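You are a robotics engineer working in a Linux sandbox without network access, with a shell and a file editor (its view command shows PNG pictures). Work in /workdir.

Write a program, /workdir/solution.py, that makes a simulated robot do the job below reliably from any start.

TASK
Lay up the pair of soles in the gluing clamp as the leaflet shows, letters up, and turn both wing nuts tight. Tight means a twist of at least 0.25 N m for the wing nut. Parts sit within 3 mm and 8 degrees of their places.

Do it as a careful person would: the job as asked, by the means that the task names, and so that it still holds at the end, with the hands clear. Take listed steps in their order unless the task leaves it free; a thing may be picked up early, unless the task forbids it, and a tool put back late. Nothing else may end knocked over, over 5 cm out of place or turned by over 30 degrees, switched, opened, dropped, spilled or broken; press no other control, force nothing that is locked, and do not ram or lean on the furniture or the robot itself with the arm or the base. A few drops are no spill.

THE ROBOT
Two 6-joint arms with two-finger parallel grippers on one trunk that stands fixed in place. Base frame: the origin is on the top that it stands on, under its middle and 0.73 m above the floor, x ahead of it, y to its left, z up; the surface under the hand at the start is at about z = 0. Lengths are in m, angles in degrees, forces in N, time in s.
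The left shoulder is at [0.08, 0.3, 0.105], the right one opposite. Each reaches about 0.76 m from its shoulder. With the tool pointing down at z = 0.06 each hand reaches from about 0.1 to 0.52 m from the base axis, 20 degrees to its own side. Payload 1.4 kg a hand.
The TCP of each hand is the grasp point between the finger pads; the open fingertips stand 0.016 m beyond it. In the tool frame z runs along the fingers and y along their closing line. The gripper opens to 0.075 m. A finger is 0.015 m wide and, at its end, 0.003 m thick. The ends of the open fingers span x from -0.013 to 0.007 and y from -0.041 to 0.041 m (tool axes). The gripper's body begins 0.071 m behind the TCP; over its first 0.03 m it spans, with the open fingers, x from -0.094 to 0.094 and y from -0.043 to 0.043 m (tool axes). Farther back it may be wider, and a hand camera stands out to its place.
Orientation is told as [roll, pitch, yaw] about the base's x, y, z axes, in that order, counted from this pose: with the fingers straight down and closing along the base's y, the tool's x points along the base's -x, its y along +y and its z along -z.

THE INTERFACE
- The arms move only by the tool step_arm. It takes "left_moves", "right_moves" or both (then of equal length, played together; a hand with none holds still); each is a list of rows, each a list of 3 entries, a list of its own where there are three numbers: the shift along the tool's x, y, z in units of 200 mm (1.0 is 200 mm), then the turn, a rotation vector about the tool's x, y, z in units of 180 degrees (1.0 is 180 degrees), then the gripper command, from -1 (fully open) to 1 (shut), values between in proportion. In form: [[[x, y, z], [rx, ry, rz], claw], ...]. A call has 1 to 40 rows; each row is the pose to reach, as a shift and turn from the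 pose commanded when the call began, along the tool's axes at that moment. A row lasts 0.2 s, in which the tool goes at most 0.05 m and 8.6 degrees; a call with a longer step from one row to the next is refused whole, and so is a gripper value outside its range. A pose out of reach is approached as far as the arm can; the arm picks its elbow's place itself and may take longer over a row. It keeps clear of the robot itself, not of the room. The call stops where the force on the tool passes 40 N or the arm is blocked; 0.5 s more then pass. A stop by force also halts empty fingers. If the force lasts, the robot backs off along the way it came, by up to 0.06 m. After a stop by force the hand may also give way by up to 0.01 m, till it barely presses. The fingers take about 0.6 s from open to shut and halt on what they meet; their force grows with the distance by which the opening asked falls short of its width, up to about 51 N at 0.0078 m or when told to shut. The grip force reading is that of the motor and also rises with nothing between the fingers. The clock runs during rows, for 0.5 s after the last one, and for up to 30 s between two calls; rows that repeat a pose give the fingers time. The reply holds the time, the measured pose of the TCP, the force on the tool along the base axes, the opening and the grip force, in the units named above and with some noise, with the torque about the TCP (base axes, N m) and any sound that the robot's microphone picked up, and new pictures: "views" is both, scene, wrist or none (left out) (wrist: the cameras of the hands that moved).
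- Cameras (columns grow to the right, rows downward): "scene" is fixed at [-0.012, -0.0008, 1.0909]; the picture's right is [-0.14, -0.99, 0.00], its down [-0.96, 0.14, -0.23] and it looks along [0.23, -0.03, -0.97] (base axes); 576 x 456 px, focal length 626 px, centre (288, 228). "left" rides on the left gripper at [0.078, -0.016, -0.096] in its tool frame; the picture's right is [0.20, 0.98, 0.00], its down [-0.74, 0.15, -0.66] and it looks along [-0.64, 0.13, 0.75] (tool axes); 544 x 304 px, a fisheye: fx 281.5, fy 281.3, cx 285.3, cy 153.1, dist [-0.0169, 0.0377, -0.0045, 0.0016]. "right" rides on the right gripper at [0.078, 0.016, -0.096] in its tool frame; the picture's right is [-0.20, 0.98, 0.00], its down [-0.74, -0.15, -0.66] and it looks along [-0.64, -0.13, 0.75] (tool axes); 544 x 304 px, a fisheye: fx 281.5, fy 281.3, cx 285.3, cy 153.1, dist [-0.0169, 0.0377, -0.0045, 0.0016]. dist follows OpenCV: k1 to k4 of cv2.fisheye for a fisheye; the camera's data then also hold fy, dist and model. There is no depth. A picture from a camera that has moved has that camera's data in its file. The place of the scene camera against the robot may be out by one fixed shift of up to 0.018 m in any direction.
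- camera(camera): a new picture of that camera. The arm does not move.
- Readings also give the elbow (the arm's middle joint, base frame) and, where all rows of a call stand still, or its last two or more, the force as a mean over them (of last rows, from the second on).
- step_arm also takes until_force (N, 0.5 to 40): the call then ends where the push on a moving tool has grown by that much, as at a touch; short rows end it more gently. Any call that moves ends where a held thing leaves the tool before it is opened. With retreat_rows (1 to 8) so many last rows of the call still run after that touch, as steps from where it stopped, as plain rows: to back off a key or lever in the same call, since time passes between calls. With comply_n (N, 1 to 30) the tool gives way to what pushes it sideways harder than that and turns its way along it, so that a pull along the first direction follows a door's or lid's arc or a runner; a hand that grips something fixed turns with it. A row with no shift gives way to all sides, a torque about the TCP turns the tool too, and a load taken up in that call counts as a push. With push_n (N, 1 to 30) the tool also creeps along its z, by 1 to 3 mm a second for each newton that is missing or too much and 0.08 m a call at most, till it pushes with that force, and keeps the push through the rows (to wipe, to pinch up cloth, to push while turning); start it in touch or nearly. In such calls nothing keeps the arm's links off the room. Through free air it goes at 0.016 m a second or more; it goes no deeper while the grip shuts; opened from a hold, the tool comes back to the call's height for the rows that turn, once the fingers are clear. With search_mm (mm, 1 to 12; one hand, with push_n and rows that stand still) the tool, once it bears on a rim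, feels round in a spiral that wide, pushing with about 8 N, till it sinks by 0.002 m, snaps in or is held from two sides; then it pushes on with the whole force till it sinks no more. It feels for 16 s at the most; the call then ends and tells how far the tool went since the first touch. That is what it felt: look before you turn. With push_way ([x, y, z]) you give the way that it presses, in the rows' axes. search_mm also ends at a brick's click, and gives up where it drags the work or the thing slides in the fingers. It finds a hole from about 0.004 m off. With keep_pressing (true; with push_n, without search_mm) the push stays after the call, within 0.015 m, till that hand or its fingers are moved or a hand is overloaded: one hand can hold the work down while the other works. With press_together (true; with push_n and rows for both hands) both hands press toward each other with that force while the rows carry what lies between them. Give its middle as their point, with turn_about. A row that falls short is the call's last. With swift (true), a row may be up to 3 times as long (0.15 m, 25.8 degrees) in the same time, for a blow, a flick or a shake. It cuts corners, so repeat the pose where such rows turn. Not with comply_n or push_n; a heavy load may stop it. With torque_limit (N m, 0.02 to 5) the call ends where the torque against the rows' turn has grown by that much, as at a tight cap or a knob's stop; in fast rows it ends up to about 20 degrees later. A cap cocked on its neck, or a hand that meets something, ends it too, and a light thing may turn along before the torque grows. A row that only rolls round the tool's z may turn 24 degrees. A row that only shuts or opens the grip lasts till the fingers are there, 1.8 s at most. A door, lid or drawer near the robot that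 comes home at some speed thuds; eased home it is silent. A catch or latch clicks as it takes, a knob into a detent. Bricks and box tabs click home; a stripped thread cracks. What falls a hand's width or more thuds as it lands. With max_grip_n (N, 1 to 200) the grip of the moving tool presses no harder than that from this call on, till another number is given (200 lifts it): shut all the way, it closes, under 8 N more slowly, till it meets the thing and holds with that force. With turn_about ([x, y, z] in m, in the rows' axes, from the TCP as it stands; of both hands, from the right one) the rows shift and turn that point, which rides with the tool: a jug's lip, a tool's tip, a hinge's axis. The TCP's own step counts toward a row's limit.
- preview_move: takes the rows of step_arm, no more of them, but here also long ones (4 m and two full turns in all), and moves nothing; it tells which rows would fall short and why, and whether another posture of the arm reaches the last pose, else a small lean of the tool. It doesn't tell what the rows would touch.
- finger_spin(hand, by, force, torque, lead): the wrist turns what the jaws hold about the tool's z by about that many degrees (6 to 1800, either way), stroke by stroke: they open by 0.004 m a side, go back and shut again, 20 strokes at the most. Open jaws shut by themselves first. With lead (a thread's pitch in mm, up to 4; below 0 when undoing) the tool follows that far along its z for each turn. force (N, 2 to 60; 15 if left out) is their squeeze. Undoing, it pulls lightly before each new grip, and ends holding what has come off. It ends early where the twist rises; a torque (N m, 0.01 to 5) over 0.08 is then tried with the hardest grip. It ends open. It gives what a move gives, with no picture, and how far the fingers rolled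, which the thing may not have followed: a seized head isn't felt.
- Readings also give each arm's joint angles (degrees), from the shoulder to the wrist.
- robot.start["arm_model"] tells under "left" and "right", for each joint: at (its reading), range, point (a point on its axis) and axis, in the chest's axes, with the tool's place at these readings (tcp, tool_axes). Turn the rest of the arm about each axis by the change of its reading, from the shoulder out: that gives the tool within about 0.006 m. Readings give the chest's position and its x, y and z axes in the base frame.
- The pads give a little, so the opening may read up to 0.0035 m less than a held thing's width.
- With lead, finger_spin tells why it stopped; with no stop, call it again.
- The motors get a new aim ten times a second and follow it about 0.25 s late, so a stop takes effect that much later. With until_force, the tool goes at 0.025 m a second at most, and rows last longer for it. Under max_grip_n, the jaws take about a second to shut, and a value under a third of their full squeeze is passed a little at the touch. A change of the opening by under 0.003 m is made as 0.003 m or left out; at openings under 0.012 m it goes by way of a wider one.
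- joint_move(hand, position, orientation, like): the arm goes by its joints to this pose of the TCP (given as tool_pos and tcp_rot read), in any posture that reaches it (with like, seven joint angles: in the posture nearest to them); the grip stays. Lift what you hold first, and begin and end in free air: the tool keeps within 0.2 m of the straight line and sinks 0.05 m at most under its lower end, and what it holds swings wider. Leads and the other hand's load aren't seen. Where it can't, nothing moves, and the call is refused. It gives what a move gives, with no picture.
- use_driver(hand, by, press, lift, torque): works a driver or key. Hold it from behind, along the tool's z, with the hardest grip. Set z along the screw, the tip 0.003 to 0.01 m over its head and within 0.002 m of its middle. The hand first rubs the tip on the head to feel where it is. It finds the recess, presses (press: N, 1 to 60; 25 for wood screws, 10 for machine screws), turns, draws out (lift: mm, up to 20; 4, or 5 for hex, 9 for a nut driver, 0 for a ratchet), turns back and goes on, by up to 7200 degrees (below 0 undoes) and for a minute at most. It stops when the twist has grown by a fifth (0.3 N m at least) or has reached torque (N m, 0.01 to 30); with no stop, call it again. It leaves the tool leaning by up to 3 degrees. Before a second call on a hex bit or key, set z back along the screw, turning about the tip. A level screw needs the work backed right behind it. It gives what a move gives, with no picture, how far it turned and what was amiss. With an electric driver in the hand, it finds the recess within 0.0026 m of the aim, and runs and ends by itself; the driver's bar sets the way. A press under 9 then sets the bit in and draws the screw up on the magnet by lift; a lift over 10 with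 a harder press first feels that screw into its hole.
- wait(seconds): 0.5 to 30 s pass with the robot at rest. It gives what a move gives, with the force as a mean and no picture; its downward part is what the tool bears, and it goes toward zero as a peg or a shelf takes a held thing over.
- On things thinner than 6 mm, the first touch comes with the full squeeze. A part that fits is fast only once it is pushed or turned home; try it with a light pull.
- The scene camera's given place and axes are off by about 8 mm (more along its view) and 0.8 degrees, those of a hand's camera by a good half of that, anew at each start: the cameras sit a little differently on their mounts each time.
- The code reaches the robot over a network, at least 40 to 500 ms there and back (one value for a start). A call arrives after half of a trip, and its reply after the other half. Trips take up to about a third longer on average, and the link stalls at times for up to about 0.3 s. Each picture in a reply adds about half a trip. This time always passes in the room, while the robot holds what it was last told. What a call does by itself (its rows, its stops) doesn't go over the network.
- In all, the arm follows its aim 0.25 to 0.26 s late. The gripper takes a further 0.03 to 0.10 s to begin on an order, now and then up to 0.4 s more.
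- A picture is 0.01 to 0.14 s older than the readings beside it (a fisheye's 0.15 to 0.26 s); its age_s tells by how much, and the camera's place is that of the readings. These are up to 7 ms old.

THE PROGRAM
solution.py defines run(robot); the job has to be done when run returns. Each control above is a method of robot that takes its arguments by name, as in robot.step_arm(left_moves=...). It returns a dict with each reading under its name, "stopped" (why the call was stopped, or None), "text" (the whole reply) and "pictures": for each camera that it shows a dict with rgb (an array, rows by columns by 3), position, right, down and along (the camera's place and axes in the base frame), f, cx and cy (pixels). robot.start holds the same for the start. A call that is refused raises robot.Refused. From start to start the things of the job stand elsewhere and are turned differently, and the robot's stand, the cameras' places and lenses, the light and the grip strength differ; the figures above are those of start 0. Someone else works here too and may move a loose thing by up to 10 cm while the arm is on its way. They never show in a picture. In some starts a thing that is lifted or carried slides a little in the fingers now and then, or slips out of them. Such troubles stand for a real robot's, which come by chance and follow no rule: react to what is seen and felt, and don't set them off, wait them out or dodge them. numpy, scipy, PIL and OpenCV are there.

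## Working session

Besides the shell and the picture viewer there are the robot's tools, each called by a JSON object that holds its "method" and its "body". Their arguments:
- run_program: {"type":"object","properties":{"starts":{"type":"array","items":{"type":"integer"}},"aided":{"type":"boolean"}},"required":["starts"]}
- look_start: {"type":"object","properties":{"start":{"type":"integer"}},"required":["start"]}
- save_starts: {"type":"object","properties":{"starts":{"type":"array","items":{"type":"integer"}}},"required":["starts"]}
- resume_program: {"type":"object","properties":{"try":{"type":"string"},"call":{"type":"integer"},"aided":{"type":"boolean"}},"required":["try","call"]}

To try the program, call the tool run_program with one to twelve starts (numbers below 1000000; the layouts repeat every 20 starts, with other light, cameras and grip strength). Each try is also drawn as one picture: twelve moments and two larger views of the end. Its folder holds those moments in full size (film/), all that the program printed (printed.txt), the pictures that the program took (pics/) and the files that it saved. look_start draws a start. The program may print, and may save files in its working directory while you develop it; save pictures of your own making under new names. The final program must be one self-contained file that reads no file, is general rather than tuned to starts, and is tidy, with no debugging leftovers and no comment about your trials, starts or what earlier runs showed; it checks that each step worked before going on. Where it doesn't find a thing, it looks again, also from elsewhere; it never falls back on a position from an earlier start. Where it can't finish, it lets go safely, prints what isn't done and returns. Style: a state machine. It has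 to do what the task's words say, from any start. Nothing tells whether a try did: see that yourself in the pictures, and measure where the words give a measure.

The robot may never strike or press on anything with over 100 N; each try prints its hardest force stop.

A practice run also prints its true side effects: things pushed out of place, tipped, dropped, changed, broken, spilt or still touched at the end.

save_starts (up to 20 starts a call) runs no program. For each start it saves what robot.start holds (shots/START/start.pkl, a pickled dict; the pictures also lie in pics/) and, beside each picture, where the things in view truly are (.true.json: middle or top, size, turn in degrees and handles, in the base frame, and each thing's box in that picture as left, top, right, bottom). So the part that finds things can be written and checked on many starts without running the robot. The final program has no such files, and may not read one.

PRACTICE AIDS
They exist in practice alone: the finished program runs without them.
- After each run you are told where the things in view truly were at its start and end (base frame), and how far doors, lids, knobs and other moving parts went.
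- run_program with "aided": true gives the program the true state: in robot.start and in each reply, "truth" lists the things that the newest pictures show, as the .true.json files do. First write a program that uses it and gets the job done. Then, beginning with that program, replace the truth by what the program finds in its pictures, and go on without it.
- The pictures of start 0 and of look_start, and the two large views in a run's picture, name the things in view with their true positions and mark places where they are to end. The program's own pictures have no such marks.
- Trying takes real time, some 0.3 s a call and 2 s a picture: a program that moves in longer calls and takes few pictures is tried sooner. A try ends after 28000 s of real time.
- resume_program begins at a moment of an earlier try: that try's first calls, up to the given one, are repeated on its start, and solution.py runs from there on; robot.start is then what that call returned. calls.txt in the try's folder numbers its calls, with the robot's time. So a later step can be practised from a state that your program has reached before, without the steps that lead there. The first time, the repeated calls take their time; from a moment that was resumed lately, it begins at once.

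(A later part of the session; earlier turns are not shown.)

```bash
cd /workdir; ls; wc -l src/*.py; cat src/g_job.py
```

```text
bak
dev
pics
runs
shots
solution.py
src
start0
tmp
  305 src/a_shapes.py
  149 src/b_arm.py
  349 src/c_vision.py
  171 src/d_find.py
  237 src/e_plan.py
   68 src/f_rig.py
  604 src/g_job.py
 1883 total
# ---------------------------------------------------------------- the job

GRIP = {"midsole": 16, "footbed": 16, "bar": 200, "nut": 200}
# Above this height nothing stands on the board.
SKY = BOARD_Z + STUD_TOP + 22 * MM
# The left hand's places for looking over its half of the table: x, y, yaw and pitch.
POSTS = np.array([(0.39, 0.30, 0, -8), (0.38, 0.47, 10, -10), (0.23, 0.48, 10, 0), (0.22, 0.31, 0, 0),
                  (0.22, 0.14, -20, 0), (0.26, 0.10, -90, 0), (0.26, -0.03, -90, 0), (0.38, 0.12, -20, -15)])
# Where to try for a stud, along the tool's x and y; the camera judges x the worst.
PECKS = np.array([(0, 0), (1.4, 0), (-1.4, 0), (0, 1.4), (0, -1.4), (2.8, 0), (-2.8, 0)]) * MM


class Seat:
    """A place in the clamp, in the bed's frame, and the part that has been put there."""

    def __init__(self, name, kind, side, pose, clear):
        self.name, self.kind, self.side, self.pose = name, kind, side, pose
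        self.rise = clear - pose[2, 3]
        self.part = None

    def goals(self, bed):
        """The poses in which a part fits here."""
        step = {"bar": 180, "washer": 30, "nut": 10}.get(self.kind, 360)
        return np.array([bed.pose @ self.pose @ turn(2, yaw) for yaw in range(0, 360, step)])

    def entry(self, bed):
        """The moves that a hand needs room for when it holds a part at the seat."""
        axis = bed.pose @ self.pose
        turns = (-60, -120, -180) if self.kind == "nut" else ()
        return [shift(z=self.rise)] + [axis @ turn(2, yaw) @ inverse(axis) for yaw in turns]


def seats():
    """The leaflet's steps in their order."""
    steps, level = [], PLATE
    for kind in ("outsole", "midsole", "footbed", "pad"):
        steps += [Seat(f"{name} {kind}", kind, side, shift(0, side * SOLE_Y, level), PIN_TOP + 4 * MM)
                  for name, side in (("left", 1), ("right", -1))]
        level += THICKNESS[kind]
    level -= GROOVE_DEPTH
    for kind, height in (("bar", level), ("washer", level + THICKNESS["bar"]), ("nut", STUD_TOP - LEAD_IN)):
        steps += [Seat(f"{name} {kind}", kind, 0, flat(x, 0, height, 90), STUD_TOP + 4 * MM)
                  for name, x in (("toe", STUD_X), ("heel", -STUD_X))]
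    return steps


def note(*words):
    print(*words, flush=True)


class Job:
    """The state machine. Each state is a method that returns the next state."""

    TRIES, SURVEYS = 20, 8

    def __init__(self, robot):
        self.hands = [Hand(1, robot.start), Hand(-1, robot.start)]
        self.bed, self.board, self.seats = Body("bed", "bed"), Body("board", "board"), seats()
        self.parts = [Body(seat.name if seat.side else seat.kind, seat.kind, seat.side) for seat in self.seats]
        self.filter = Filter(self.hands, [self.bed, self.board] + self.parts)
        self.rig = Rig(robot, self.hands, self.filter)
        self.seat = self.part = self.leg = self.options = None
        self.tries = self.searches = self.surveys = 0

    def run(self):
        state = self.survey
        while state is not None:
            state = state()

    @property
    def laid(self):
        return [seat.part for seat in self.seats if seat.part is not None]

    @property
    def marks(self):
        """The clamp and the top of what lies in it, by which a camera finds its place."""
        return [self.bed] + [part for part in self.laid if part.kind != "nut"][-6:]

    # ------------------------------------------------------------ getting about

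    def shape(self, hand):
        """Points of the gripper and of what it holds, in the tool frame."""
        points = gripper_points(hand.width, 10 * MM)
        return points if hand.held is None else np.vstack([points, carry(hand.held.local, hand.held.points)])

    def relief(self):
        return Relief(self.filter.solids([hand.held for hand in self.hands]))

    def go(self, hand, pose, floor=0.0):
        """Take a hand over everything to a pose, with the other hand out of the way."""
        other = self.hands[hand is self.hands[0]]
        if other.side * other.pose[1, 3] < 0.4 and other.side * pose[1, 3] > other.side * other.pose[1, 3] - 0.5:
            self.park(other)
        poses = route(hand, hand.pose, pose, self.shape(hand), self.relief(), floor)
        return poses is not None and self.rig.move(hand, poses)

    def park(self, hand):
        pose = tool_at((0.26, 0.47 * hand.side, 0.14), 0)
        poses = route(hand, hand.pose, pose, self.shape(hand), self.relief(), SKY)
        self.rig.move(hand, poses or [above(hand.pose, 0.05), pose])

    def hover(self, hand, pose, height):
        """A pose within reach at a height over another."""
        raised = within_reach(hand, above(pose, height), self.shape(hand), self.relief(), 4 * MM, 0)
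        return above(pose, height) if raised is None else raised

    # ------------------------------------------------------------ looking

    def look(self, hand):
        """A new picture, with the hand's errors brought up to date from the clamp and the board."""
        return self.anchor(self.rig.look(hand))

    def anchor(self, view, needed=0.45):
        self.filter.loosen(self.bed, doubt(0.1, 0, 0, 0.04))
        view.edges, view.shows_clamp = None, False
        if self.filter.observe(view, self.marks + [self.board], needed) >= needed:
            fits = view.edges.fits[view.edges.owner < len(self.marks)]
            view.shows_clamp = fits.sum() > 0.5 * len(fits) + 3
        return view

    def clamp_in_place(self, view):
        """Whether the view shows the clamp where it was, or only a little pushed aside."""
        start = self.filter.state()
        if not view.shows_clamp:
            self.filter.loosen(self.bed, doubt(4, 0, 0, 3))
            if not self.anchor(view, 0.65).shows_clamp:
                self.filter.restore(start)
        return view.shows_clamp

    def measure(self, view, body, *doubts):
        """Fit a body to a view, with ever wider doubt about it while it fits badly."""
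        start, best = self.filter.state(), (0.0, None)
        for sigmas, enough in zip(doubts, (0.72, 0.6, 0)):
            self.filter.restore(start)
            self.filter.loosen(body, sigmas)
            share = self.filter.observe(view, [body], 0.45)
            if share > best[0] + 0.1 * (best[0] >= 0.45):
                best = share, self.filter.state()
            if best[0] > enough:
                break
        self.filter.restore(best[1] if best[0] >= 0.45 else start)
        return best[0] >= 0.45

    def likeliest(self, view, body, poses, sigmas):
        """Fit a body from each of several poses and keep the best; the first is favoured a little."""
        start, best = self.filter.state(), (-1.0, None)
        for index, pose in enumerate(poses):
            self.filter.restore(start)
            self.filter.put(body, body.parent, pose, sigmas)
            share = self.filter.observe(view, [body], 0) - 0.04 * (index > 0)
            if share > best[0]:
                best = share, self.filter.state()
        self.filter.restore(best[1] if best[0] >= 0.45 else start)
        return best[0] >= 0.45

    def measure_resting(self, view, part, *wider):
        lean = 6 if part.kind == "nut" and tilt(part.pose) > 30 else 0.2
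        return self.measure(view, part, doubt(2, 0.2, lean, 3), doubt(5, 0.3, lean, 6), *wider)

    def measure_held(self, view, part):
        return self.measure(view, part, np.array([0.7 * MM, 0.3 * MM, 0.2 * MM, 0.3, 0.7, 0.7]),
                            np.array([4 * MM, 0.7 * MM, 1.5 * MM, 1.5, 6, 3]))

    def tour(self):
        """Pictures from all posts of both hands; later tours stray from the posts."""
        views = []
        for hand in self.hands:
            if hand.held is None:
                hand.claw = FULL_OPENING
            strays = self.filter.random.uniform(-1, 1, POSTS.shape) * (0.02, 0.04, 20, 4) * (self.surveys > 1)
            for x, y, yaw, pitch in POSTS + strays:
                self.go(hand, self.hover(hand, tool_at((x, y * hand.side, 0.145), yaw * hand.side, pitch), 0), SKY)
                views.append(self.rig.look(hand))
        return views

    def orient(self, views):
        """Find the board and the clamp in views of both hands, and learn the arms' errors from them."""
        if not self.find_board(views, 20):
            return False
        finder = Finder(self.filter, views, "steel")
        found = finder.candidates(self.bed)
        if not found:
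            return False
        rough = flat(*found[0][1][:2, 3], BOARD_Z, heading(found[0][1]))
        ranked = finder.ranked(self.bed, rough)
        finders = [[Finder(self.filter, [view], "steel") for view in [v for v in ranked if v.hand is hand][:3]]
                   for hand in self.hands]
        self.filter.put(self.bed, None, rough, doubt(30, 0.2, 0.05, 5))
        return self.lock(finders[0], range(4)) and self.lock(finders[1], [0]) and self.find_board(views, 6)

    def register(self, views):
        """Work out the camera's place for each view, from the clamp outward; tells whether the clamp showed."""
        clamp = self.bed.pose[:3, 3]
        for view in sorted(views, key=lambda view: length((carry(view.camera, (0, 0, 0.25)) - clamp)[:2])):
            self.rig.recall(view.hand, view.joints)
            self.anchor(view)
            if view.hand.held is None:
                self.filter.observe_fingers(view)
            view.fix(self.board)
        return sum(view.shows_clamp for view in views) > 2

    def find_board(self, views, millimetres):
        self.board.local = None
        pose = Finder(self.filter, views, "mat").middle()
        if pose is not None:
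            self.filter.put(self.board, None, pose, doubt(millimetres, 0.2, 0.05, millimetres / 6))
            self.filter.furniture = furniture(self.board)
        return pose is not None

    def lock(self, finders, quarters):
        """Fit one hand's view to the clamp, whose square plate may be turned by these quarter turns."""
        start, rough = self.filter.state(), self.bed.pose
        for finder in finders:
            view, results = finder.views[0], []
            poses = [pose for _, pose in finder.candidates(self.bed)[:4]] or [rough]
            seen = min(poses, key=lambda pose: length((pose - rough)[:2, 3]))
            sight = np.r_[unit(seen[:3, 3] - view.camera[:3, 3]) * 20 * MM, 0, 0, 0]
            noise = np.diag(doubt(4, 4, 6, 2) ** 2) + np.outer(sight, sight)
            for quarter in quarters:
                self.rig.recall(view.hand, view.joints)
                self.bed.local = rough @ turn(2, 90 * quarter)
                yaw = heading(self.bed.pose) + wrap(heading(seen) - heading(rough), 90)
                self.filter.suggest(view, self.bed, flat(*seen[:2, 3], BOARD_Z, yaw), noise)
                results.append((self.filter.observe(view, self.marks), self.filter.state()))
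                self.filter.restore(start)
            share, state = max(results, key=lambda result: result[0])
            if share > (0.62 if self.laid else 0.72):
                self.filter.restore(state)
                return True
        return False

    def find(self, views, bodies, lean=0.0):
        """Look for one of some like bodies in all views together, then in each alone. Returns it, or None."""
        colour = bodies[0].prisms[0].colour
        screens = [part for part in self.parts if part.known and not lean]
        finder = Finder(self.filter, views, colour, screens)
        scouts = (Finder(self.filter, [view], colour, screens) for view in views if len(views) > 1)
        found = (finder.settle(bodies, self.board, lean, scout) for scout in itertools.chain([finder], scouts))
        return next(filter(None, found), None)

    def find_parts(self, views, lean=0.0):
        """Look in the views for every part whose place is not known, the big ones first."""
        for kind in dict.fromkeys(part.kind for part in self.parts):
            lost = [part for part in self.parts if part.kind == kind and part.local is None]
            while lost and self.find(views, lost, lean):
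                lost = [part for part in lost if part.local is None]

    # ------------------------------------------------------------ states

    def survey(self):
        """Look over the whole table and find the board, the clamp and the loose parts."""
        self.surveys += 1
        if self.surveys > self.SURVEYS:
            return self.give_up
        views = self.tour()
        if self.part is None or self.part.parent not in self.hands:
            for part in set(self.parts) - set(self.laid):
                part.local = None
        # The battens are left out while it is not known what covers them.
        prisms, self.board.prisms = self.board.prisms, self.board.prisms[:2]
        found = (self.bed.known or self.orient(views)) and self.register(views)
        self.board.prisms = prisms
        for hand in self.hands:
            self.rig.recall(hand, hand.solve(hand.reading)[0])
        if not found:
            note("The clamp was not found; looking again")
            self.bed.local = None
            return self.survey
        self.filter.furniture = furniture(self.board)
        for lean in (0, 8):
            self.find_parts(views, lean)
        return self.choose if self.seat is None else self.plan

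    def search(self):
        """Look for the part from several sides round the place where it was."""
        hand, part = self.leg.hand, self.part
        place, part.local, views = part.pose[:3, 3], None, []
        self.searches += 1
        if self.searches % 3 == 0:
            return self.survey
        bearing = np.arctan2(*(place - hand.base)[1::-1]) / RAD
        self.rig.move(hand, [self.hover(hand, hand.pose, max(SKY + TIP - hand.pose[2, 3], 0))], stride=0.015)
        hand.claw = FULL_OPENING
        for back, yaw in ((0.02, 0), (0.04, 60), (0.11, 0), (0.04, -60)):
            pose = flat(*place[:2], SKY + TIP, bearing + yaw) @ shift(x=-back) @ DOWN
            self.go(hand, self.hover(hand, pose, 0), SKY)
            views.append(self.look(hand))
            views[-1].fix(self.board)
            if len(views) % 2 == 0 and self.find(views, [part]):
                return self.plan
        return self.plan if self.find(views, [part], 8) else self.survey

    def choose(self):
        """Take up the leaflet's next step."""
        self.seat = next((seat for seat in self.seats if seat.part is None), None)
        if self.seat is None:
            return self.retighten
        free = [part for part in self.parts if (part.kind, part.side) == (self.seat.kind, self.seat.side)
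                and part not in self.laid]
        goal = (self.bed.pose @ self.seat.pose)[:3, 3]
        self.part = min(free, key=lambda part: length(part.pose[:3, 3] - goal) if part.known else np.inf)
        self.options = [(hand, grasp) for hand in self.hands for grasp in grasps(self.part)]
        self.tries = self.searches = 0
        note("Step:", self.seat.name)
        return self.plan

    def plan(self):
        """Decide on the next carry of the part."""
        self.tries += 1
        if self.tries > self.TRIES:
            return self.give_up
        if not self.part.known:
            note("The", self.part.name, "was not found; looking again")
            return self.survey
        planner = Planner(self.options, self.filter, self.board, self.part)
        holder = None
        if self.part.parent in self.hands:
            hand, grasp = self.part.parent, self.leg.grasp
            holder = hand, Grasp(inverse(self.part.local), grasp.width, 0, self.leg.final, grasp.tipping)
        legs = planner.plan(self.part.pose, self.seat.goals(self.bed), self.seat.entry(self.bed), holder)
        if legs is None:
            note("No way found to carry the", self.part.name)
            return self.give_up if holder else self.survey
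        self.leg = legs[0]
        return self.carry if holder else self.approach

    def approach(self):
        """Bring the open hand over the part and find the part exactly."""
        hand, grasp, part = self.leg.hand, self.leg.grasp, self.part
        planned = part.pose
        hand.claw = grasp.opening + 12 * MM
        if not self.go(hand, self.hover(hand, planned @ grasp.pose, 0.055), self.floor(hand, planned)):
            grasp.cost += 4
            self.park(hand)
            return self.plan
        view = self.look(hand)
        if not self.measure_resting(view, part):
            local, part.local = part.local, None
            view.fix(self.board)
            if not self.find([view], [part]):
                part.local = local
                return self.search
        change = between(planned, part.pose)
        if length(change[:3]) > 8 * MM or length(change[3:]) > 7:
            return self.plan
        return self.grip

    def floor(self, hand, pose):
        """Long ways lead over the height of the studs, wherever the clamp may have been put meanwhile."""
        return SKY - 12 * MM if length((hand.pose - pose)[:2, 3]) > 0.1 else 0.0

    def grip(self):
        """Close on the part, lift it and see how it sits in the fingers."""
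        hand, grasp, part, rig = self.leg.hand, self.leg.grasp, self.part, self.rig
        top = carry(part.pose, part.points)[:, 2].max()
        hand.claw = grasp.opening
        tool = part.pose @ grasp.pose
        rig.move(hand, [above(tool, min(top - carry(tool, (0, 0, TIP))[2] + 7 * MM, Planner.LIFT))], stride=0.012)
        if not self.measure_resting(self.look(hand), part):
            return self.search
        tool = part.pose @ grasp.pose
        rig.move(hand, [above(tool, 5 * MM)], stride=5 * MM)
        rig.reach(hand, tool, 3 * MM)
        if length((hand.pose - tool)[:3, 3]) < 3.5 * MM:
            rig.jaws(hand, 0, GRIP.get(part.kind, 30))
        if not 0.75 * grasp.width - 1.5 * MM < hand.width < grasp.width + 3.5 * MM:
            note("The fingers did not close well on the", part.name)
            rig.jaws(hand, grasp.opening)
            rig.move(hand, [above(hand.pose, Planner.LIFT)], stride=0.01)
            grasp.cost += 4
            return self.search
        seated = inverse(hand.pose) @ part.pose
        seated[1, 3] += (inverse(grasp.pose) - seated)[1, 3]
        self.filter.put(part, hand, hand.pose @ seated, np.array([MM, 0.6 * MM, 0.6 * MM, 0.7, 1.5, 1.5]))
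        hand.held = part
        if part.kind in FOAM:
            part.prisms = build(part.kind, part.side, min(1.0, hand.width / grasp.width))
        rig.move(hand, [above(hand.pose, Planner.LIFT)], stride=6 * MM)
        if self.holding() and not grasp.tipping:
            self.measure_held(rig.look(hand), part)
        return self.carry

    def holding(self):
        return self.leg.hand.width > 0.6 * self.leg.grasp.width

    def target(self, height=0.0):
        """The tool's pose that holds the part at a height over where it is to be let go."""
        goal = self.leg.target
        if self.leg.final:
            goals = self.seat.goals(self.bed)
            goal = goals[np.einsum("nij,ij->n", goals[:, :3, :3], goal[:3, :3]).argmax()]
        return above(goal, height) @ inverse(self.part.local)

    def carry(self):
        """Take the part over its place and line it up there."""
        hand, rise = self.leg.hand, self.seat.rise if self.leg.final else 8 * MM
        if not self.holding():
            return self.dropped
        if min(hand.room(self.target()), hand.room(self.target(rise))) < 0.8:
            return self.plan
        arrived = self.go(hand, self.hover(hand, self.target(), rise + 8 * MM))
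        for height in (4 * MM, 0):
            if not self.holding():
                return self.dropped
            if not arrived:
                return self.plan
            view = self.look(hand)
            if self.leg.grasp.tipping:
                return self.stand_up
            if self.leg.final and not self.clamp_in_place(view):
                note("The clamp is not where it was")
                self.bed.local = None
                return self.survey
            self.measure_held(view, self.part)
            arrived = self.rig.move(hand, [self.target(rise + height)], stride=5 * MM)
        return self.insert if self.leg.final else self.set_down

    def lower(self, start, end, stage, aside=np.eye(4)):
        """Lower the held part in stages; tells whether nothing held it up."""
        hand = self.leg.hand
        for height in np.linspace(start, end, int(np.ceil(max(start - end, 0) / stage)) + 1)[1:]:
            self.rig.move(hand, [aside @ self.target(height)], stride=3 * MM)
            if (hand.pose - self.target(height))[2, 3] > 3 * MM or not self.holding():
                return False
        return True

    def stand_up(self):
        """Set the leaning nut on its rim and draw the lower finger out from under it."""
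        hand = self.leg.hand
        self.rig.move(hand, [self.target()], stride=4 * MM)
        self.lower(0, -12 * MM, 3 * MM)
        self.rig.jaws(hand, 19 * MM)
        self.rig.move(hand, [shift(*-25 * MM * unit(hand.pose[:2, 2])) @ hand.pose], stride=3 * MM)
        self.let_go(self.board, self.leg.rest, 0.045)
        return self.plan

    def set_down(self):
        """Put the part down on the board, to be taken anew."""
        self.lower(8 * MM, -0.5 * MM, 5 * MM)
        if not self.holding():
            return self.dropped
        self.let_go(self.board, self.leg.rest, 0.045)
        return self.plan

    def let_go(self, parent, pose, height):
        hand = self.leg.hand
        self.rig.jaws(hand, self.leg.grasp.opening - 2 * MM)
        self.filter.put(self.part, parent, pose, doubt(1.5, 0.4, 0.3, 1.5))
        self.part.prisms = build(self.part.kind, self.part.side)
        hand.held = None
        self.rig.move(hand, [above(hand.pose, Planner.LIFT), self.hover(hand, hand.pose, height)], stride=8 * MM)

    def insert(self):
        """Lower the part between the pins or onto the stud."""
        hand, seat, part, rig = self.leg.hand, self.seat, self.part, self.rig
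        if self.enter():
            self.lower((hand.pose - self.target())[2, 3], 9 * MM if part.kind == "bar" else -1.5 * MM, 10 * MM)
            if part.kind == "bar" and self.holding():
                self.work_in()
        if not self.holding():
            return self.dropped
        for other in self.laid[-4:]:
            self.filter.loosen(other, doubt(0.6, 0.3, 0.1, 0.4))
        self.measure_held(self.look(hand), part)
        if not self.sits(inverse(self.bed.pose) @ part.pose, 2.5 * MM if seat.side else 5 * MM, 3.5 * MM):
            note("The", part.name, "did not go down into its place")
            rig.move(hand, [above(hand.pose, (self.target(seat.rise) - hand.pose)[2, 3])], stride=5 * MM)
            return self.plan
        if part.kind == "nut":
            return self.run_down
        self.let_go(self.bed, self.bed.pose @ seat.pose @ turn(2, heading(inverse(self.bed.pose @ seat.pose) @ part.pose)),
                    max(seat.rise, 0.045))
        return self.check_bar if part.kind == "bar" else self.check

    def enter(self):
        """Get the part past the tops of the pins or the stud, with light pecks round about if need be."""
        hand, seat = self.leg.hand, self.seat
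        start, end = seat.rise - 2.5 * MM, max(seat.rise - 11 * MM, -MM)
        for peck in PECKS[:1] if seat.side else PECKS:
            aside = shift(*unit(hand.pose[:2, :2].T).T @ peck)
            raised = above(hand.pose, max((self.target(start + MM) - hand.pose)[2, 3], 0))
            self.rig.move(hand, [raised, aside @ self.target(start + MM), aside @ self.target(start)], stride=3 * MM)
            if self.lower(start, end, 3 * MM, aside):
                if not seat.side:
                    miss = (self.bed.pose @ seat.pose - self.part.pose)[:2, 3]
                    self.filter.suggest(self.bed, self.part, shift(*miss) @ self.part.pose, np.diag(doubt(0.5, 99, 99, 99) ** 2))
                return True
            if not self.holding():
                break
        return False

    def work_in(self):
        """Wag a bar down its stud, so that it finds the grooves and squares up the pads."""
        hand, seat, tool = self.leg.hand, self.bed.pose @ self.seat.pose, self.target()
        phases = np.arange(1, 55) * 30 * RAD
        sizes = np.minimum(np.linspace(4, 0, len(phases)), 1)
        heights = np.maximum((hand.pose - tool)[2, 3] - 0.8 * MM * np.arange(len(phases)), -2 * MM)
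        wags = [flat(size * 1.5 * MM * np.cos(1.5 * phase), size * 2.5 * MM * np.sin(1.5 * phase), height,
                     size * 6 * np.sin(phase)) for phase, size, height in zip(phases, sizes, heights)]
        self.rig.move(hand, [seat @ wag @ inverse(seat) @ tool for wag in wags])

    def sits(self, pose, across, up):
        """Whether a pose in the bed's frame is that of the current seat."""
        error = inverse(self.seat.pose) @ pose
        period = {"bar": 180, "washer": 1, "nut": 1}.get(self.seat.kind, 360)
        heights = carry(error, self.part.points)[:, 2] - self.part.points[:, 2]
        return (length(error[:2, 3]) < across and heights.max() < up
                and abs(wrap(heading(error), period)) < 4)

    def check(self):
        """See that the part lies in its place."""
        if not self.measure_resting(self.look(self.leg.hand), self.part, doubt(4, 3, 4, 6)):
            return self.search
        if not self.sits(self.part.local, 2.5 * MM, 3.5 * MM):
            note("The", self.part.name, "lies out of place")
            return self.plan
        self.seat.part = self.part
        return self.choose

    def check_bar(self):
        """See from the side that the bar lies down in the grooves, and not on their rims."""
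        hand, bar = self.leg.hand, self.part
        cocked = [shift(y=-y) @ turn(0, 9 * np.sign(y)) @ shift(y=y) for y in (0.01, -0.01)]
        changes, level, seen = [np.eye(4), shift(z=GROOVE_DEPTH)] + cocked, bar.local, False
        for pose in sorted((hand.pose @ shift(y=y) for y in (0.085, -0.085)), key=lambda pose: -hand.room(pose)):
            self.go(hand, self.hover(hand, pose, 0))
            view = self.look(hand)
            if self.likeliest(view, bar, [self.bed.pose @ level @ change for change in changes], doubt(0.6, 0.15, 0.15, 1)):
                seen = True
                if self.sits(bar.local, 2.5 * MM, 2 * MM):
                    self.seat.part = bar
                    return self.choose
        note("The bar lies out of place")
        return self.plan if seen else self.search

    def dropped(self):
        """Take it that the part has fallen under the hand."""
        note("The", self.part.name, "slipped out of the fingers")
        self.let_go(self.board, self.part.pose, Planner.LIFT)
        return self.search

    def run_down(self):
        """Turn the nut down in strokes of half a turn till the twist rises."""
        hand, nut, rig = self.leg.hand, self.part, self.rig
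        stud = self.bed.pose @ self.seat.pose
        first = self.target()
        self.filter.put(nut, self.bed, self.leg.target, doubt(0.3, 1, 0.3, 3))
        hand.held = None
        for stroke in range(24):
            sink = min(stroke * 0.6 * MM, 6.5 * MM)
            if stroke:
                rig.jaws(hand, 0.06)
                rig.move(hand, self.swept(stud, above(first, -sink), turned, 0))
                rig.reach(hand, above(first, -sink), 3 * MM)
                if stroke % 3 == 0:
                    self.look(hand)
                rig.jaws(hand, 0, 200)
            start = hand.pose
            options = {"push_n": 5} if stroke < 2 else {}
            free = rig.move(hand, self.swept(stud, start, 0, -180), torque_limit=0.25, **options)
            turned = wrap(heading(hand.pose) - heading(first) + 90) - 90
            note("stroke", stroke, "turned", turned, "z", (hand.pose - first)[2, 3] * 1000, "w", hand.width * 1000,
                 "T", hand.torque, "F", hand.force, rig.stopped)
            if not free:
                break
        for _ in range(6):
            if abs(hand.torque[2]) > 0.6:
                break
            rig.move(hand, self.swept(stud, hand.pose, 0, -4))
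            note(" more", heading(hand.pose) - heading(first), hand.torque, hand.force, hand.width)
        rig.jaws(hand, 0.06)
        rig.move(hand, [above(hand.pose, 0.03)], stride=8 * MM)
        self.look(hand)
        self.seat.part = nut
        return self.choose

    @staticmethod
    def swept(axis, pose, start, end):
        """The pose carried round a frame's z from one angle to another."""
        angles = np.linspace(start, end, int(abs(end - start) / 7.5) + 2)[1:]
        return [axis @ turn(2, angle) @ inverse(axis) @ pose for angle in angles]

    def retighten(self):
        return self.finish

    def give_up(self):
        """Put down whatever is in the fingers."""
        for hand in self.hands:
            if hand.held is not None:
                gap = self.relief().gap(hand.pose[None], self.shape(hand), 0)[0]
                self.rig.move(hand, [above(hand.pose, -gap)], stride=5 * MM)
                self.let_go(self.board, self.part.pose, 0.045)
        return self.finish

    def finish(self):
        """Take the hands away and tell what is left undone."""
        for hand in self.hands:
            self.park(hand)
        left = [seat.name for seat in self.seats if seat.part is None]
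        note("Not done: " + ", ".join(left) if left else "The soles are laid up and both wing nuts are tight")


def run(robot):
    Job(robot).run()
```

```bash
cd /workdir; cat src/a_shapes.py src/b_arm.py
```

```text
"""Lay up a pair of soles in the gluing clamp and tighten both wing nuts.

The hand cameras see everything. Known shapes of the parts are matched to the
pictures, and one Kalman filter keeps the parts' poses together with the
errors of the arms and of the camera mounts. A state machine takes the parts
in the leaflet's order and checks each step before it goes on.
Lengths are in metres and angles in degrees.
"""
import itertools

import cv2
import numpy as np
from scipy.interpolate import CubicSpline
from scipy.ndimage import gaussian_filter1d
from scipy.spatial.transform import Rotation

MM = 1e-3
RAD = np.pi / 180


# ---------------------------------------------------------------- frames

def turn(axis, degrees):
    """A 4 x 4 turn about axis 0, 1 or 2."""
    i, j = (axis + 1) % 3, (axis + 2) % 3
    pose = np.eye(4)
    pose[i, i] = pose[j, j] = np.cos(degrees * RAD)
    pose[j, i] = np.sin(degrees * RAD)
    pose[i, j] = -pose[j, i]
    return pose


def shift(x=0.0, y=0.0, z=0.0):
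    pose = np.eye(4)
    pose[:3, 3] = x, y, z
    return pose


def flat(x, y, z, yaw):
    return shift(x, y, z) @ turn(2, yaw)


def above(pose, height):
    return shift(z=height) @ pose


def inverse(pose):
    back = np.eye(4)
    back[:3, :3] = pose[:3, :3].T
    back[:3, 3] = -pose[:3, :3].T @ pose[:3, 3]
    return back


def carry(pose, points):
    return np.asarray(points) @ pose[:3, :3].T + pose[:3, 3]


def carry_all(poses, points):
    """The same points in each of many frames."""
    return points @ poses[:, :3, :3].transpose(0, 2, 1) + poses[:, None, :3, 3]


def nudged(pose, step):
    """The pose shifted by step[:3] and turned about its origin by step[3:]."""
    moved = shift(*(pose[:3, 3] + step[:3]))
    moved[:3, :3] = cv2.Rodrigues(np.asarray(step[3:], float) * RAD)[0] @ pose[:3, :3]
    return moved


def between(start, end):
    """The step with which nudged() takes start to end."""
    spin = Rotation.from_matrix(end[:3, :3] @ start[:3, :3].T).as_rotvec(degrees=True)
    return np.r_[end[:3, 3] - start[:3, 3], spin]


def heading(pose):
    return np.arctan2(pose[1, 0], pose[0, 0]) / RAD


def tilt(pose):
    return np.arccos(np.clip(pose[2, 2], -1, 1)) / RAD


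def wrap(degrees, period=360):
    return (degrees + period / 2) % period - period / 2


def dot(first, second):
    return np.einsum("...i,...i->...", first, second)


def length(vectors):
    return np.sqrt(dot(vectors, vectors))


def unit(vectors):
    return vectors / (length(vectors)[..., None] + 1e-12)


def twists(axes, point):
    """World twists of shifts along the axes and of turns about them at a point."""
    columns = np.zeros((6, 6))
    columns[:3, :3] = axes
    columns[:3, 3:] = np.cross(point, axes.T).T * RAD
    columns[3:, 3:] = axes * RAD
    return columns


# ---------------------------------------------------------------- shapes

# Colour of an upward face and how much its brightness varies.
COLOURS = {
    "mat": ((33, 60, 62), 0.18), "table": ((100, 78, 50), 0.22),
    "steel": ((90, 94, 93), 0.2), "metal": ((85, 87, 85), 0.7),
    "black": ((36, 36, 36), 0.22), "white": ((140, 140, 134), 0.18),
    "pink": ((130, 62, 86), 0.18), "wood": ((118, 90, 53), 0.18),
    "red": ((105, 40, 35), 0.18), "paper": ((130, 130, 125), 0.6),
    "zinc": ((82, 85, 84), 0.35), "mirror": ((38, 58, 60), 0.3),
}

TABLE_Z, BOARD_Z, BATTEN_Z = 0.0, 10 * MM, 17 * MM
BOARD_SIZE = np.array([330, 880]) * MM
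PLATE, PIN_TOP, STUD_TOP = 8 * MM, 47 * MM, 78 * MM
STUD_X, SOLE_Y, GROOVE_DEPTH = 42 * MM, 51.8 * MM, 3 * MM
THICKNESS = {"outsole": 8 * MM, "midsole": 10 * MM, "footbed": 8 * MM, "pad": 17 * MM,
             "bar": 10 * MM, "washer": 8 * MM}
FOAM = ("midsole", "footbed")
PINS = np.array([(77, 19.5), (61, 78), (-77, 33.5), (-77, 73.5)]) * MM
LEFT_SOLE = np.array([
    (82.9, -16.1), (82.5, -7.3), (79.3, 1.1), (74.5, 8.6), (68.7, 15.4), (61.9, 21.2),
    (54.2, 25.8), (46.0, 29.3), (37.4, 31.6), (28.6, 33.0), (19.6, 33.3), (10.7, 32.9),
    (1.8, 31.9), (-7.0, 30.6), (-15.9, 29.3), (-24.8, 28.3), (-33.6, 27.3), (-42.6, 26.7),
    (-51.5, 26.4), (-60.4, 25.3), (-68.9, 22.6), (-76.0, 17.3), (-80.8, 9.8), (-82.5, 1.1),
    (-80.4, -7.6), (-75.1, -14.7), (-67.5, -19.4), (-58.9, -21.5), (-50.0, -21.7), (-41.0, -21.0),
    (-32.2, -19.8), (-23.3, -18.9), (-14.4, -18.7), (-5.5, -19.7), (3.2, -21.7), (11.8, -24.3),
    (20.3, -27.1), (28.8, -29.8), (37.5, -31.9), (46.3, -33.0), (55.3, -33.4), (64.2, -32.6),
    (72.7, -29.9), (79.5, -24.3),
]) * MM
WING = np.array([(7, 1), (16, 4), (24, 12), (24.5, 19), (21, 23), (15, 22.5), (7, 10)]) * MM
HUB_RADIUS, HUB_TOP, LEAD_IN = 8.5 * MM, 11 * MM, 5.2 * MM
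BATTEN_X = np.array([-99, -3]) * MM
BATTEN_Y = np.array([-371, -273, -175, 175, 273, 371]) * MM


def sole_outline(side, count=64):
    """Anticlockwise outline with the toe toward +x; side is 1 for left, -1 for right."""
    ring = np.vstack([LEFT_SOLE, LEFT_SOLE[:1]])
    run = np.r_[0, np.cumsum(length(np.diff(ring, axis=0)))]
    points = CubicSpline(run, ring, bc_type="periodic")(np.arange(count) * run[-1] / count)
    return (points * [1, side])[::side]


def circle(radius, middle=(0, 0), count=20):
    angles = np.arange(count) * 2 * np.pi / count
    return np.c_[np.cos(angles), np.sin(angles)] * radius / np.cos(np.pi / count) + middle


def oblong(size, corner=0.5 * MM):
    angles = np.linspace(0, 90, 5 if corner > MM else 2)
    arcs = [np.c_[np.cos((angles + 90 * k) * RAD), np.sin((angles + 90 * k) * RAD)] * corner
            + (np.divide(size, 2) - corner) * signs
            for k, signs in enumerate([(1, 1), (-1, 1), (-1, -1), (1, -1)])]
    return np.vstack(arcs)


def slab(ring, low, high):
    """The part of an outline between two values of x."""
    kept = []
    for a, b in zip(ring, np.roll(ring, -1, axis=0)):
        if low <= a[0] <= high:
            kept.append(a)
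        kept += [a + (b - a) * (x - a[0]) / (b[0] - a[0]) for x in (low, high)
                 if (a[0] - x) * (b[0] - x) < 0]
    return np.array(kept)


def spread(ring, step):
    """Points about `step` apart on a closed outline, with their directions."""
    sides = np.roll(ring, -1, axis=0) - ring
    counts = np.round(length(sides) / step).astype(int)
    counts[(counts == 0) & (length(sides) > 1.2 * MM)] = 1
    points = [a + side * (k + 0.5) / n for a, side, n in zip(ring, sides, counts) for k in range(n)]
    return np.array(points), np.repeat(unit(sides), counts, axis=0)


class Prism:
    """An outline, with holes running clockwise, drawn out along z."""

    def __init__(self, rings, low, high, colour, place=None, step=5 * MM):
        self.rings, self.low, self.high, self.colour = rings, low, high, colour
        self.place = np.eye(4) if place is None else place
        self.corners = np.vstack(rings)
        self.sides = np.vstack([np.roll(r, -1, axis=0) - r for r in rings])
        self.before = np.vstack([r - np.roll(r, 1, axis=0) for r in rings])
        self.points, self.ways = map(np.vstack, zip(*(spread(r, step) for r in rings)))
        self.box = np.array([[*self.corners.min(0), low], [*self.corners.max(0), high]])

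    def edges(self, eye):
        """Points and directions of the edges that may show from the eye."""
        def facing(points, ways):
            return ways[:, 1] * (eye[0] - points[:, 0]) > ways[:, 0] * (eye[1] - points[:, 1])

        walls = facing(self.points, self.ways)
        points, ways = [], []
        faces = [(self.high, walls | (eye[2] > self.high)), (self.low, walls | (eye[2] < self.low))]
        for z, shown in faces[:1 + (self.high - self.low > MM)]:
            points.append(np.c_[self.points[shown], np.full(shown.sum(), z)])
            ways.append(np.c_[self.ways[shown], np.zeros(shown.sum())])
        rims = self.corners[facing(self.corners, self.sides) != facing(self.corners, self.before)]
        for z in np.arange(self.low + 3 * MM, self.high - 2 * MM, 4 * MM):
            points.append(np.c_[rims, np.full(len(rims), z)])
            ways.append(np.tile([0, 0, 1.0], (len(rims), 1)))
        return np.vstack(points), np.vstack(ways)

    def hit(self, eye, rays):
        """Indices of the rays that meet the prism, their range, and whether on a wall."""
        low, high = (self.box - eye)[..., None] / np.where(np.abs(rays) < 1e-9, 1e-9, rays).T.copy()
        enter, leave = np.minimum(low, high), np.maximum(low, high)
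        near = np.flatnonzero(np.maximum(enter.max(0), 0) < leave.min(0))
        if not len(near):
            return near, np.zeros(0), np.zeros(0, bool)
        rays, enter, leave = rays[near], enter[2, near, None], leave[2, near, None]
        offset = self.corners - eye[:2]
        cross = rays[:, :1] * self.sides[:, 1] - rays[:, 1:2] * self.sides[:, 0] + 1e-15
        share = (offset[:, 0] * rays[:, 1:2] - offset[:, 1] * rays[:, :1]) / cross
        reach = (offset[:, 0] * self.sides[:, 1] - offset[:, 1] * self.sides[:, 0]) / cross
        reach = np.where((share >= 0) & (share < 1), reach, np.inf)
        on_face = (reach < enter).sum(1) % 2 == 1
        walls = np.where((reach >= np.maximum(enter, 0)) & (reach < leave), reach, np.inf)
        return near, np.where(on_face, enter[:, 0], walls.min(1, initial=np.inf)), ~on_face

    def samples(self, step):
        """Points on both faces, about `step` apart."""
        rim = spread(self.rings[0], step)[0] if len(self.rings[0]) < 20 else self.rings[0]
        inner = np.vstack([rim.mean(0) + scale * (rim - rim.mean(0)) for scale in (1, 0.75, 0.45)])
        return np.vstack([np.c_[inner, np.full(len(inner), self.low)], np.c_[rim, np.full(len(rim), self.high)]])


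def build(kind, side, squash=1.0):
    """The prisms of a thing, whose origin is the middle of its underside; foam narrows in a grip."""
    if kind == "board":
        return [Prism([oblong(BOARD_SIZE - 10 * MM)], BOARD_Z - 0.01 * MM, BOARD_Z, "mat", step=12 * MM),
                Prism([oblong(BOARD_SIZE)], 0, BOARD_Z - 0.01 * MM, "table", step=1)] + [
            Prism([oblong((8 * MM, 44 * MM)) + (x, y)], BOARD_Z, BATTEN_Z, "wood")
            for x in BATTEN_X for y in BATTEN_Y]
    if kind == "bed":
        pins = [Prism([circle(3 * MM, pin * [1, y], 12)], PLATE, PIN_TOP - 3 * MM, "metal")
                for pin in PINS for y in (1, -1)]
        studs = [Prism([circle(4 * MM, (x, 0), 16)], PLATE, STUD_TOP - 0.5 * MM, "metal")
                 for x in (STUD_X, -STUD_X)]
        return [Prism([oblong((0.2, 0.2), 8 * MM)], 0, PLATE, "steel", step=4 * MM)] + pins + studs
    if kind == "nut":
        hub = Prism([circle(HUB_RADIUS), circle(4 * MM, count=12)[::-1]], 0, HUB_TOP, "zinc", step=2 * MM)
        return [hub] + [Prism([WING], -1.7 * MM, 1.7 * MM, "zinc", place=turn(2, yaw) @ turn(0, 90),
                              step=2 * MM) for yaw in (0, 180)]
    high = THICKNESS[kind]
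    hole = circle(4.5 * MM, count=16)[::-1]
    if kind == "washer":
        return [Prism([circle(11 * MM, count=32), hole], 0, high, "white", step=2 * MM)]
    if kind == "bar":
        return [Prism([oblong((169.4 * MM, 19.9 * MM)), hole], 0, high, "red", step=3 * MM)]
    ring = sole_outline(side) * [1, squash]
    if kind == "pad":
        inner, outer = STUD_X - 10.5 * MM, STUD_X + 10.5 * MM
        return [Prism([ring], 0, high - GROOVE_DEPTH, "wood")] + [
            Prism([slab(ring, *span)], high - GROOVE_DEPTH, high, "wood")
            for span in ((-1, -outer), (-inner, inner), (outer, 1))]
    return [Prism([ring], 0, high, {"outsole": "black", "midsole": "white", "footbed": "pink"}[kind])]


def resting(kind):
    """The ways in which a thing may lie on a level surface."""
    lying = shift(z=HUB_RADIUS) @ turn(0, 90) @ shift(z=-HUB_TOP)
    return [np.eye(4)] + [lying @ turn(2, roll) for roll in (0, -14, 14) if kind == "nut"]


class Body:
    """A thing with a pose in the frame of its parent: the room, the bed or a hand."""

    def __init__(self, name, kind, side=0):
        self.name, self.kind, self.side = name, kind, side
        self.prisms = build(kind, side)
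        self.points = np.vstack([carry(prism.place, prism.samples(6 * MM)) for prism in self.prisms])
        self.parent = self.local = self.slot = None

    @property
    def known(self):
        return self.local is not None and (self.parent is None or self.parent.known)

    @property
    def pose(self):
        return self.local if self.parent is None else self.parent.pose @ self.local

    def motion(self, size):
        """The body's world twist for each entry of the filter's state."""
        columns = np.zeros((6, size)) if self.parent is None else self.parent.motion(size)
        axes = np.eye(3) if self.parent is None else self.parent.pose[:3, :3]
        columns[:, self.slot] = twists(axes, self.pose[:3, 3])
        return columns

    def solids(self, pose=None):
        pose = self.pose if pose is None else pose
        return [(prism, pose @ prism.place) for prism in self.prisms]


# ---------------------------------------------------------------- arms

JOINT_LOW = np.array([-148, -88, 2, -88, 2, -118.0])
JOINT_HIGH = np.array([173, 118, 175, 88, 178, 118.0])
UPPER_ARM, FOREARM, WRIST_DROP = 0.264, np.array([0.245, 0, 0.06]), 0.074
FULL_SPAN = UPPER_ARM + length(FOREARM)
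WRIST_TO_TCP = np.array([0.044, 0, 0.1663])
DOWN = turn(1, 180)
FULL_OPENING, TIP = 75 * MM, 16 * MM
# One finger's rim in the tool frame, y counted from its gripping face.
FINGER = np.array([(-62.4, 3, -49), (-5.8, 0, 14), (5.4, 0, 16), (6.5, 2.5, 16), (7.2, 7.2, -12.5),
                   (7.2, 25.7, -57), (8, 25.7, -66), (-64, 33, -60)]) * MM
FINGER_PIECES = ([0, 1, 2, 3, 4], [0, 4, 5, 6, 7])
# A hand's entries in the filter: joint offsets, sag under weight, camera mount, joint play.
OFFSETS, SAG, MOUNT, PLAY = slice(0, 6), slice(6, 9), slice(9, 15), slice(15, 21)
PLAY_SIGMA = np.array([0.2, 0.2, 0.25, 0.2, 0.2, 0.2])
HAND_SIGMA = np.r_[[2.0] * 6, [0.2] * 3, [4 * MM] * 3, [0.35] * 3, PLAY_SIGMA]


def tool_at(point, yaw, pitch=0.0, roll=0.0):
    return shift(*point) @ turn(2, yaw) @ turn(1, pitch) @ turn(0, roll) @ DOWN


class Arm:
    """Kinematics of one arm; side is 1 for the left and -1 for the right."""

    def __init__(self, side):
        self.side = side
        self.base = np.array([0.06, 0.3 * side, 0.105])

    def chain(self, joints):
        """The tool's pose and the point and axis of each joint."""
        links = [(self.base, 2, -self.side, 0), ((0.02, 0, 0), 1, 1, 0), ((0, 0, UPPER_ARM), 1, 1, 90),
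                 (FOREARM, 1, 1, 90), ((0, 0, -WRIST_DROP), 0, self.side, 90), ((0, 0, 0), 2, self.side, 0)]
        pose, points, axes = np.eye(4), [], []
        for angle, (offset, axis, sense, zero) in zip(joints, links):
            pose = pose @ shift(*offset) @ turn(axis, sense * (angle - zero))
            points.append(pose[:3, 3])
            axes.append(sense * pose[:3, axis])
        return pose @ DOWN @ shift(*WRIST_TO_TCP), np.array(points), np.array(axes)

    def posture(self, poses):
        """The wrist's place, and the tool's pitch, roll and spin against the arm's plane."""
        wrist = poses[..., :3, 3] - poses[..., :3, :3] @ WRIST_TO_TCP - self.base
        out = unit(wrist[..., :2])[..., None]
        axes = poses[..., :3, :3] * np.diag(DOWN)[:3]
        ahead = out[..., 0, :] * axes[..., 0, :] + out[..., 1, :] * axes[..., 1, :]
        aside = out[..., 0, :] * axes[..., 1, :] - out[..., 1, :] * axes[..., 0, :]
        angles = [np.arctan2(ahead[..., 2], axes[..., 2, 2]), np.arcsin(np.clip(-aside[..., 2], -1, 1)),
                  np.arctan2(aside[..., 0], aside[..., 1])]
        return np.concatenate([wrist, np.stack(angles, axis=-1) / RAD], axis=-1)

    def posed(self, posture):
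        """The tool's pose in a posture."""
        bearing = np.arctan2(posture[1], posture[0]) / RAD
        return (flat(*(self.base + posture[:3]), bearing) @ turn(1, posture[3]) @ turn(0, posture[4])
                @ turn(2, posture[5]) @ DOWN @ shift(*WRIST_TO_TCP))

    def solve(self, poses, longest=FULL_SPAN):
        """Joint angles for tool poses, and by how much the arm falls short of its longest span."""
        x, y, z, pitch, roll, spin = np.moveaxis(self.posture(poses), -1, 0)
        out = np.hypot(x, y) - 0.02 + WRIST_DROP * np.sin(pitch * RAD)
        up = z + WRIST_DROP * np.cos(pitch * RAD)
        span, fore = np.minimum(np.hypot(out, up), longest), length(FOREARM)
        rise = np.arccos(np.clip((UPPER_ARM ** 2 + span ** 2 - fore ** 2) / (2 * UPPER_ARM * span), -1, 1))
        bend = np.arccos(np.clip((span ** 2 - UPPER_ARM ** 2 - fore ** 2) / (2 * UPPER_ARM * fore), -1, 1))
        shoulder = (np.arctan2(out, up) - rise) / RAD
        elbow = (bend + np.arctan2(FOREARM[2], FOREARM[0])) / RAD
        joints = [-self.side * np.arctan2(y, x) / RAD, shoulder, elbow, pitch - shoulder - elbow + 180,
                  90 + self.side * roll, self.side * spin]
        return np.stack(joints, axis=-1), longest - np.hypot(out, up)

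    def loads(self, joints):
        """Rough torque of the arm's own weight at each joint, sorted by the SAG entries."""
        pose, points, axes = self.chain(joints)
        masses = [(1.2, (points[1] + points[2]) / 2, 2), (1.0, (points[2] + points[3]) / 2, 3),
                  (0.6, points[3], 4), (1.1, carry(pose, (-0.044, 0, -0.125)), 6)]
        table = np.zeros((6, 3))
        for joint, column in ((1, 0), (2, 1), (3, 2), (4, 2)):
            lever = sum(mass * (point - points[joint]) for mass, point, carriers in masses if joint < carriers)
            table[joint, column] = 9.8 * (lever[0] * axes[joint][1] - lever[1] * axes[joint][0])
        return table


class Hand(Arm):
    """An arm with its estimated errors, which turn readings into true poses and back."""

    known = True

    def __init__(self, side, start):
        super().__init__(side)
        self.name = "left" if side > 0 else "right"
        self.errors = np.zeros(len(HAND_SIGMA))
        self.slot = self.held = self.gain = None
        self.read(start)
        self.aim, self.claw = self.reading, self.width
        picture = start["pictures"][self.name]
        camera = shift(*picture["position"])
        camera[:3, :3] = Rotation.from_matrix(np.c_[picture["right"], picture["down"], picture["along"]]).as_matrix()
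        self.mount = inverse(self.reading) @ camera

    def read(self, reply):
        self.reading = self.chain(np.delete(reply[self.name + "_joint angles"], 2))[0]
        self.reading[:3, 3] = reply[self.name + "_tool_pos"]
        self.joints = self.solve(self.reading)[0]
        self.width = reply[self.name + "_width"]
        self.force = np.array(reply.get(self.name + "_mean force", reply[self.name + "_contact_force"]))
        self.torque = np.array(reply[self.name + "_torque"])

    def error_at(self, joints):
        return self.errors[OFFSETS] + self.loads(joints) @ self.errors[SAG] + self.errors[PLAY]

    def pose_at(self, joints):
        return self.chain(joints + self.error_at(joints))[0]

    @property
    def pose(self):
        return self.pose_at(self.joints)

    def camera_at(self, joints):
        return self.pose_at(joints) @ nudged(self.mount, self.errors[MOUNT])

    def joints_for(self, pose):
        """The readings at which the tool truly has this pose, or comes nearest to it."""
        joints = self.solve(pose, FULL_SPAN - 3 * MM)[0]
        return np.clip(joints - self.error_at(joints - self.errors[OFFSETS]), JOINT_LOW + 0.5, JOINT_HIGH - 0.5)

    def room(self, poses):
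        """Degrees left to the nearest joint limit at true poses; 1.5 mm of reach count as one."""
        joints, spare = self.solve(poses, FULL_SPAN - 3 * MM)
        joints = joints - self.errors[OFFSETS]
        return np.minimum(np.minimum(joints - JOINT_LOW, JOINT_HIGH - joints).min(-1), spare / (1.5 * MM))

    def motion(self, size):
        """The tool's world twist for each entry of the filter's state."""
        _, points, axes = self.chain(self.joints + self.error_at(self.joints))
        screws = np.vstack([np.cross(points, axes).T, axes.T]) * RAD
        columns = np.zeros((6, size))
        own = columns[:, self.slot]
        own[:, OFFSETS] = own[:, PLAY] = screws
        own[:, SAG] = screws @ self.loads(self.joints)
        return columns

    def camera_motion(self, size):
        columns = self.motion(size)
        columns[:, self.slot][:, MOUNT] = twists(self.pose[:3, :3], self.camera_at(self.joints)[:3, 3])
        return columns
```

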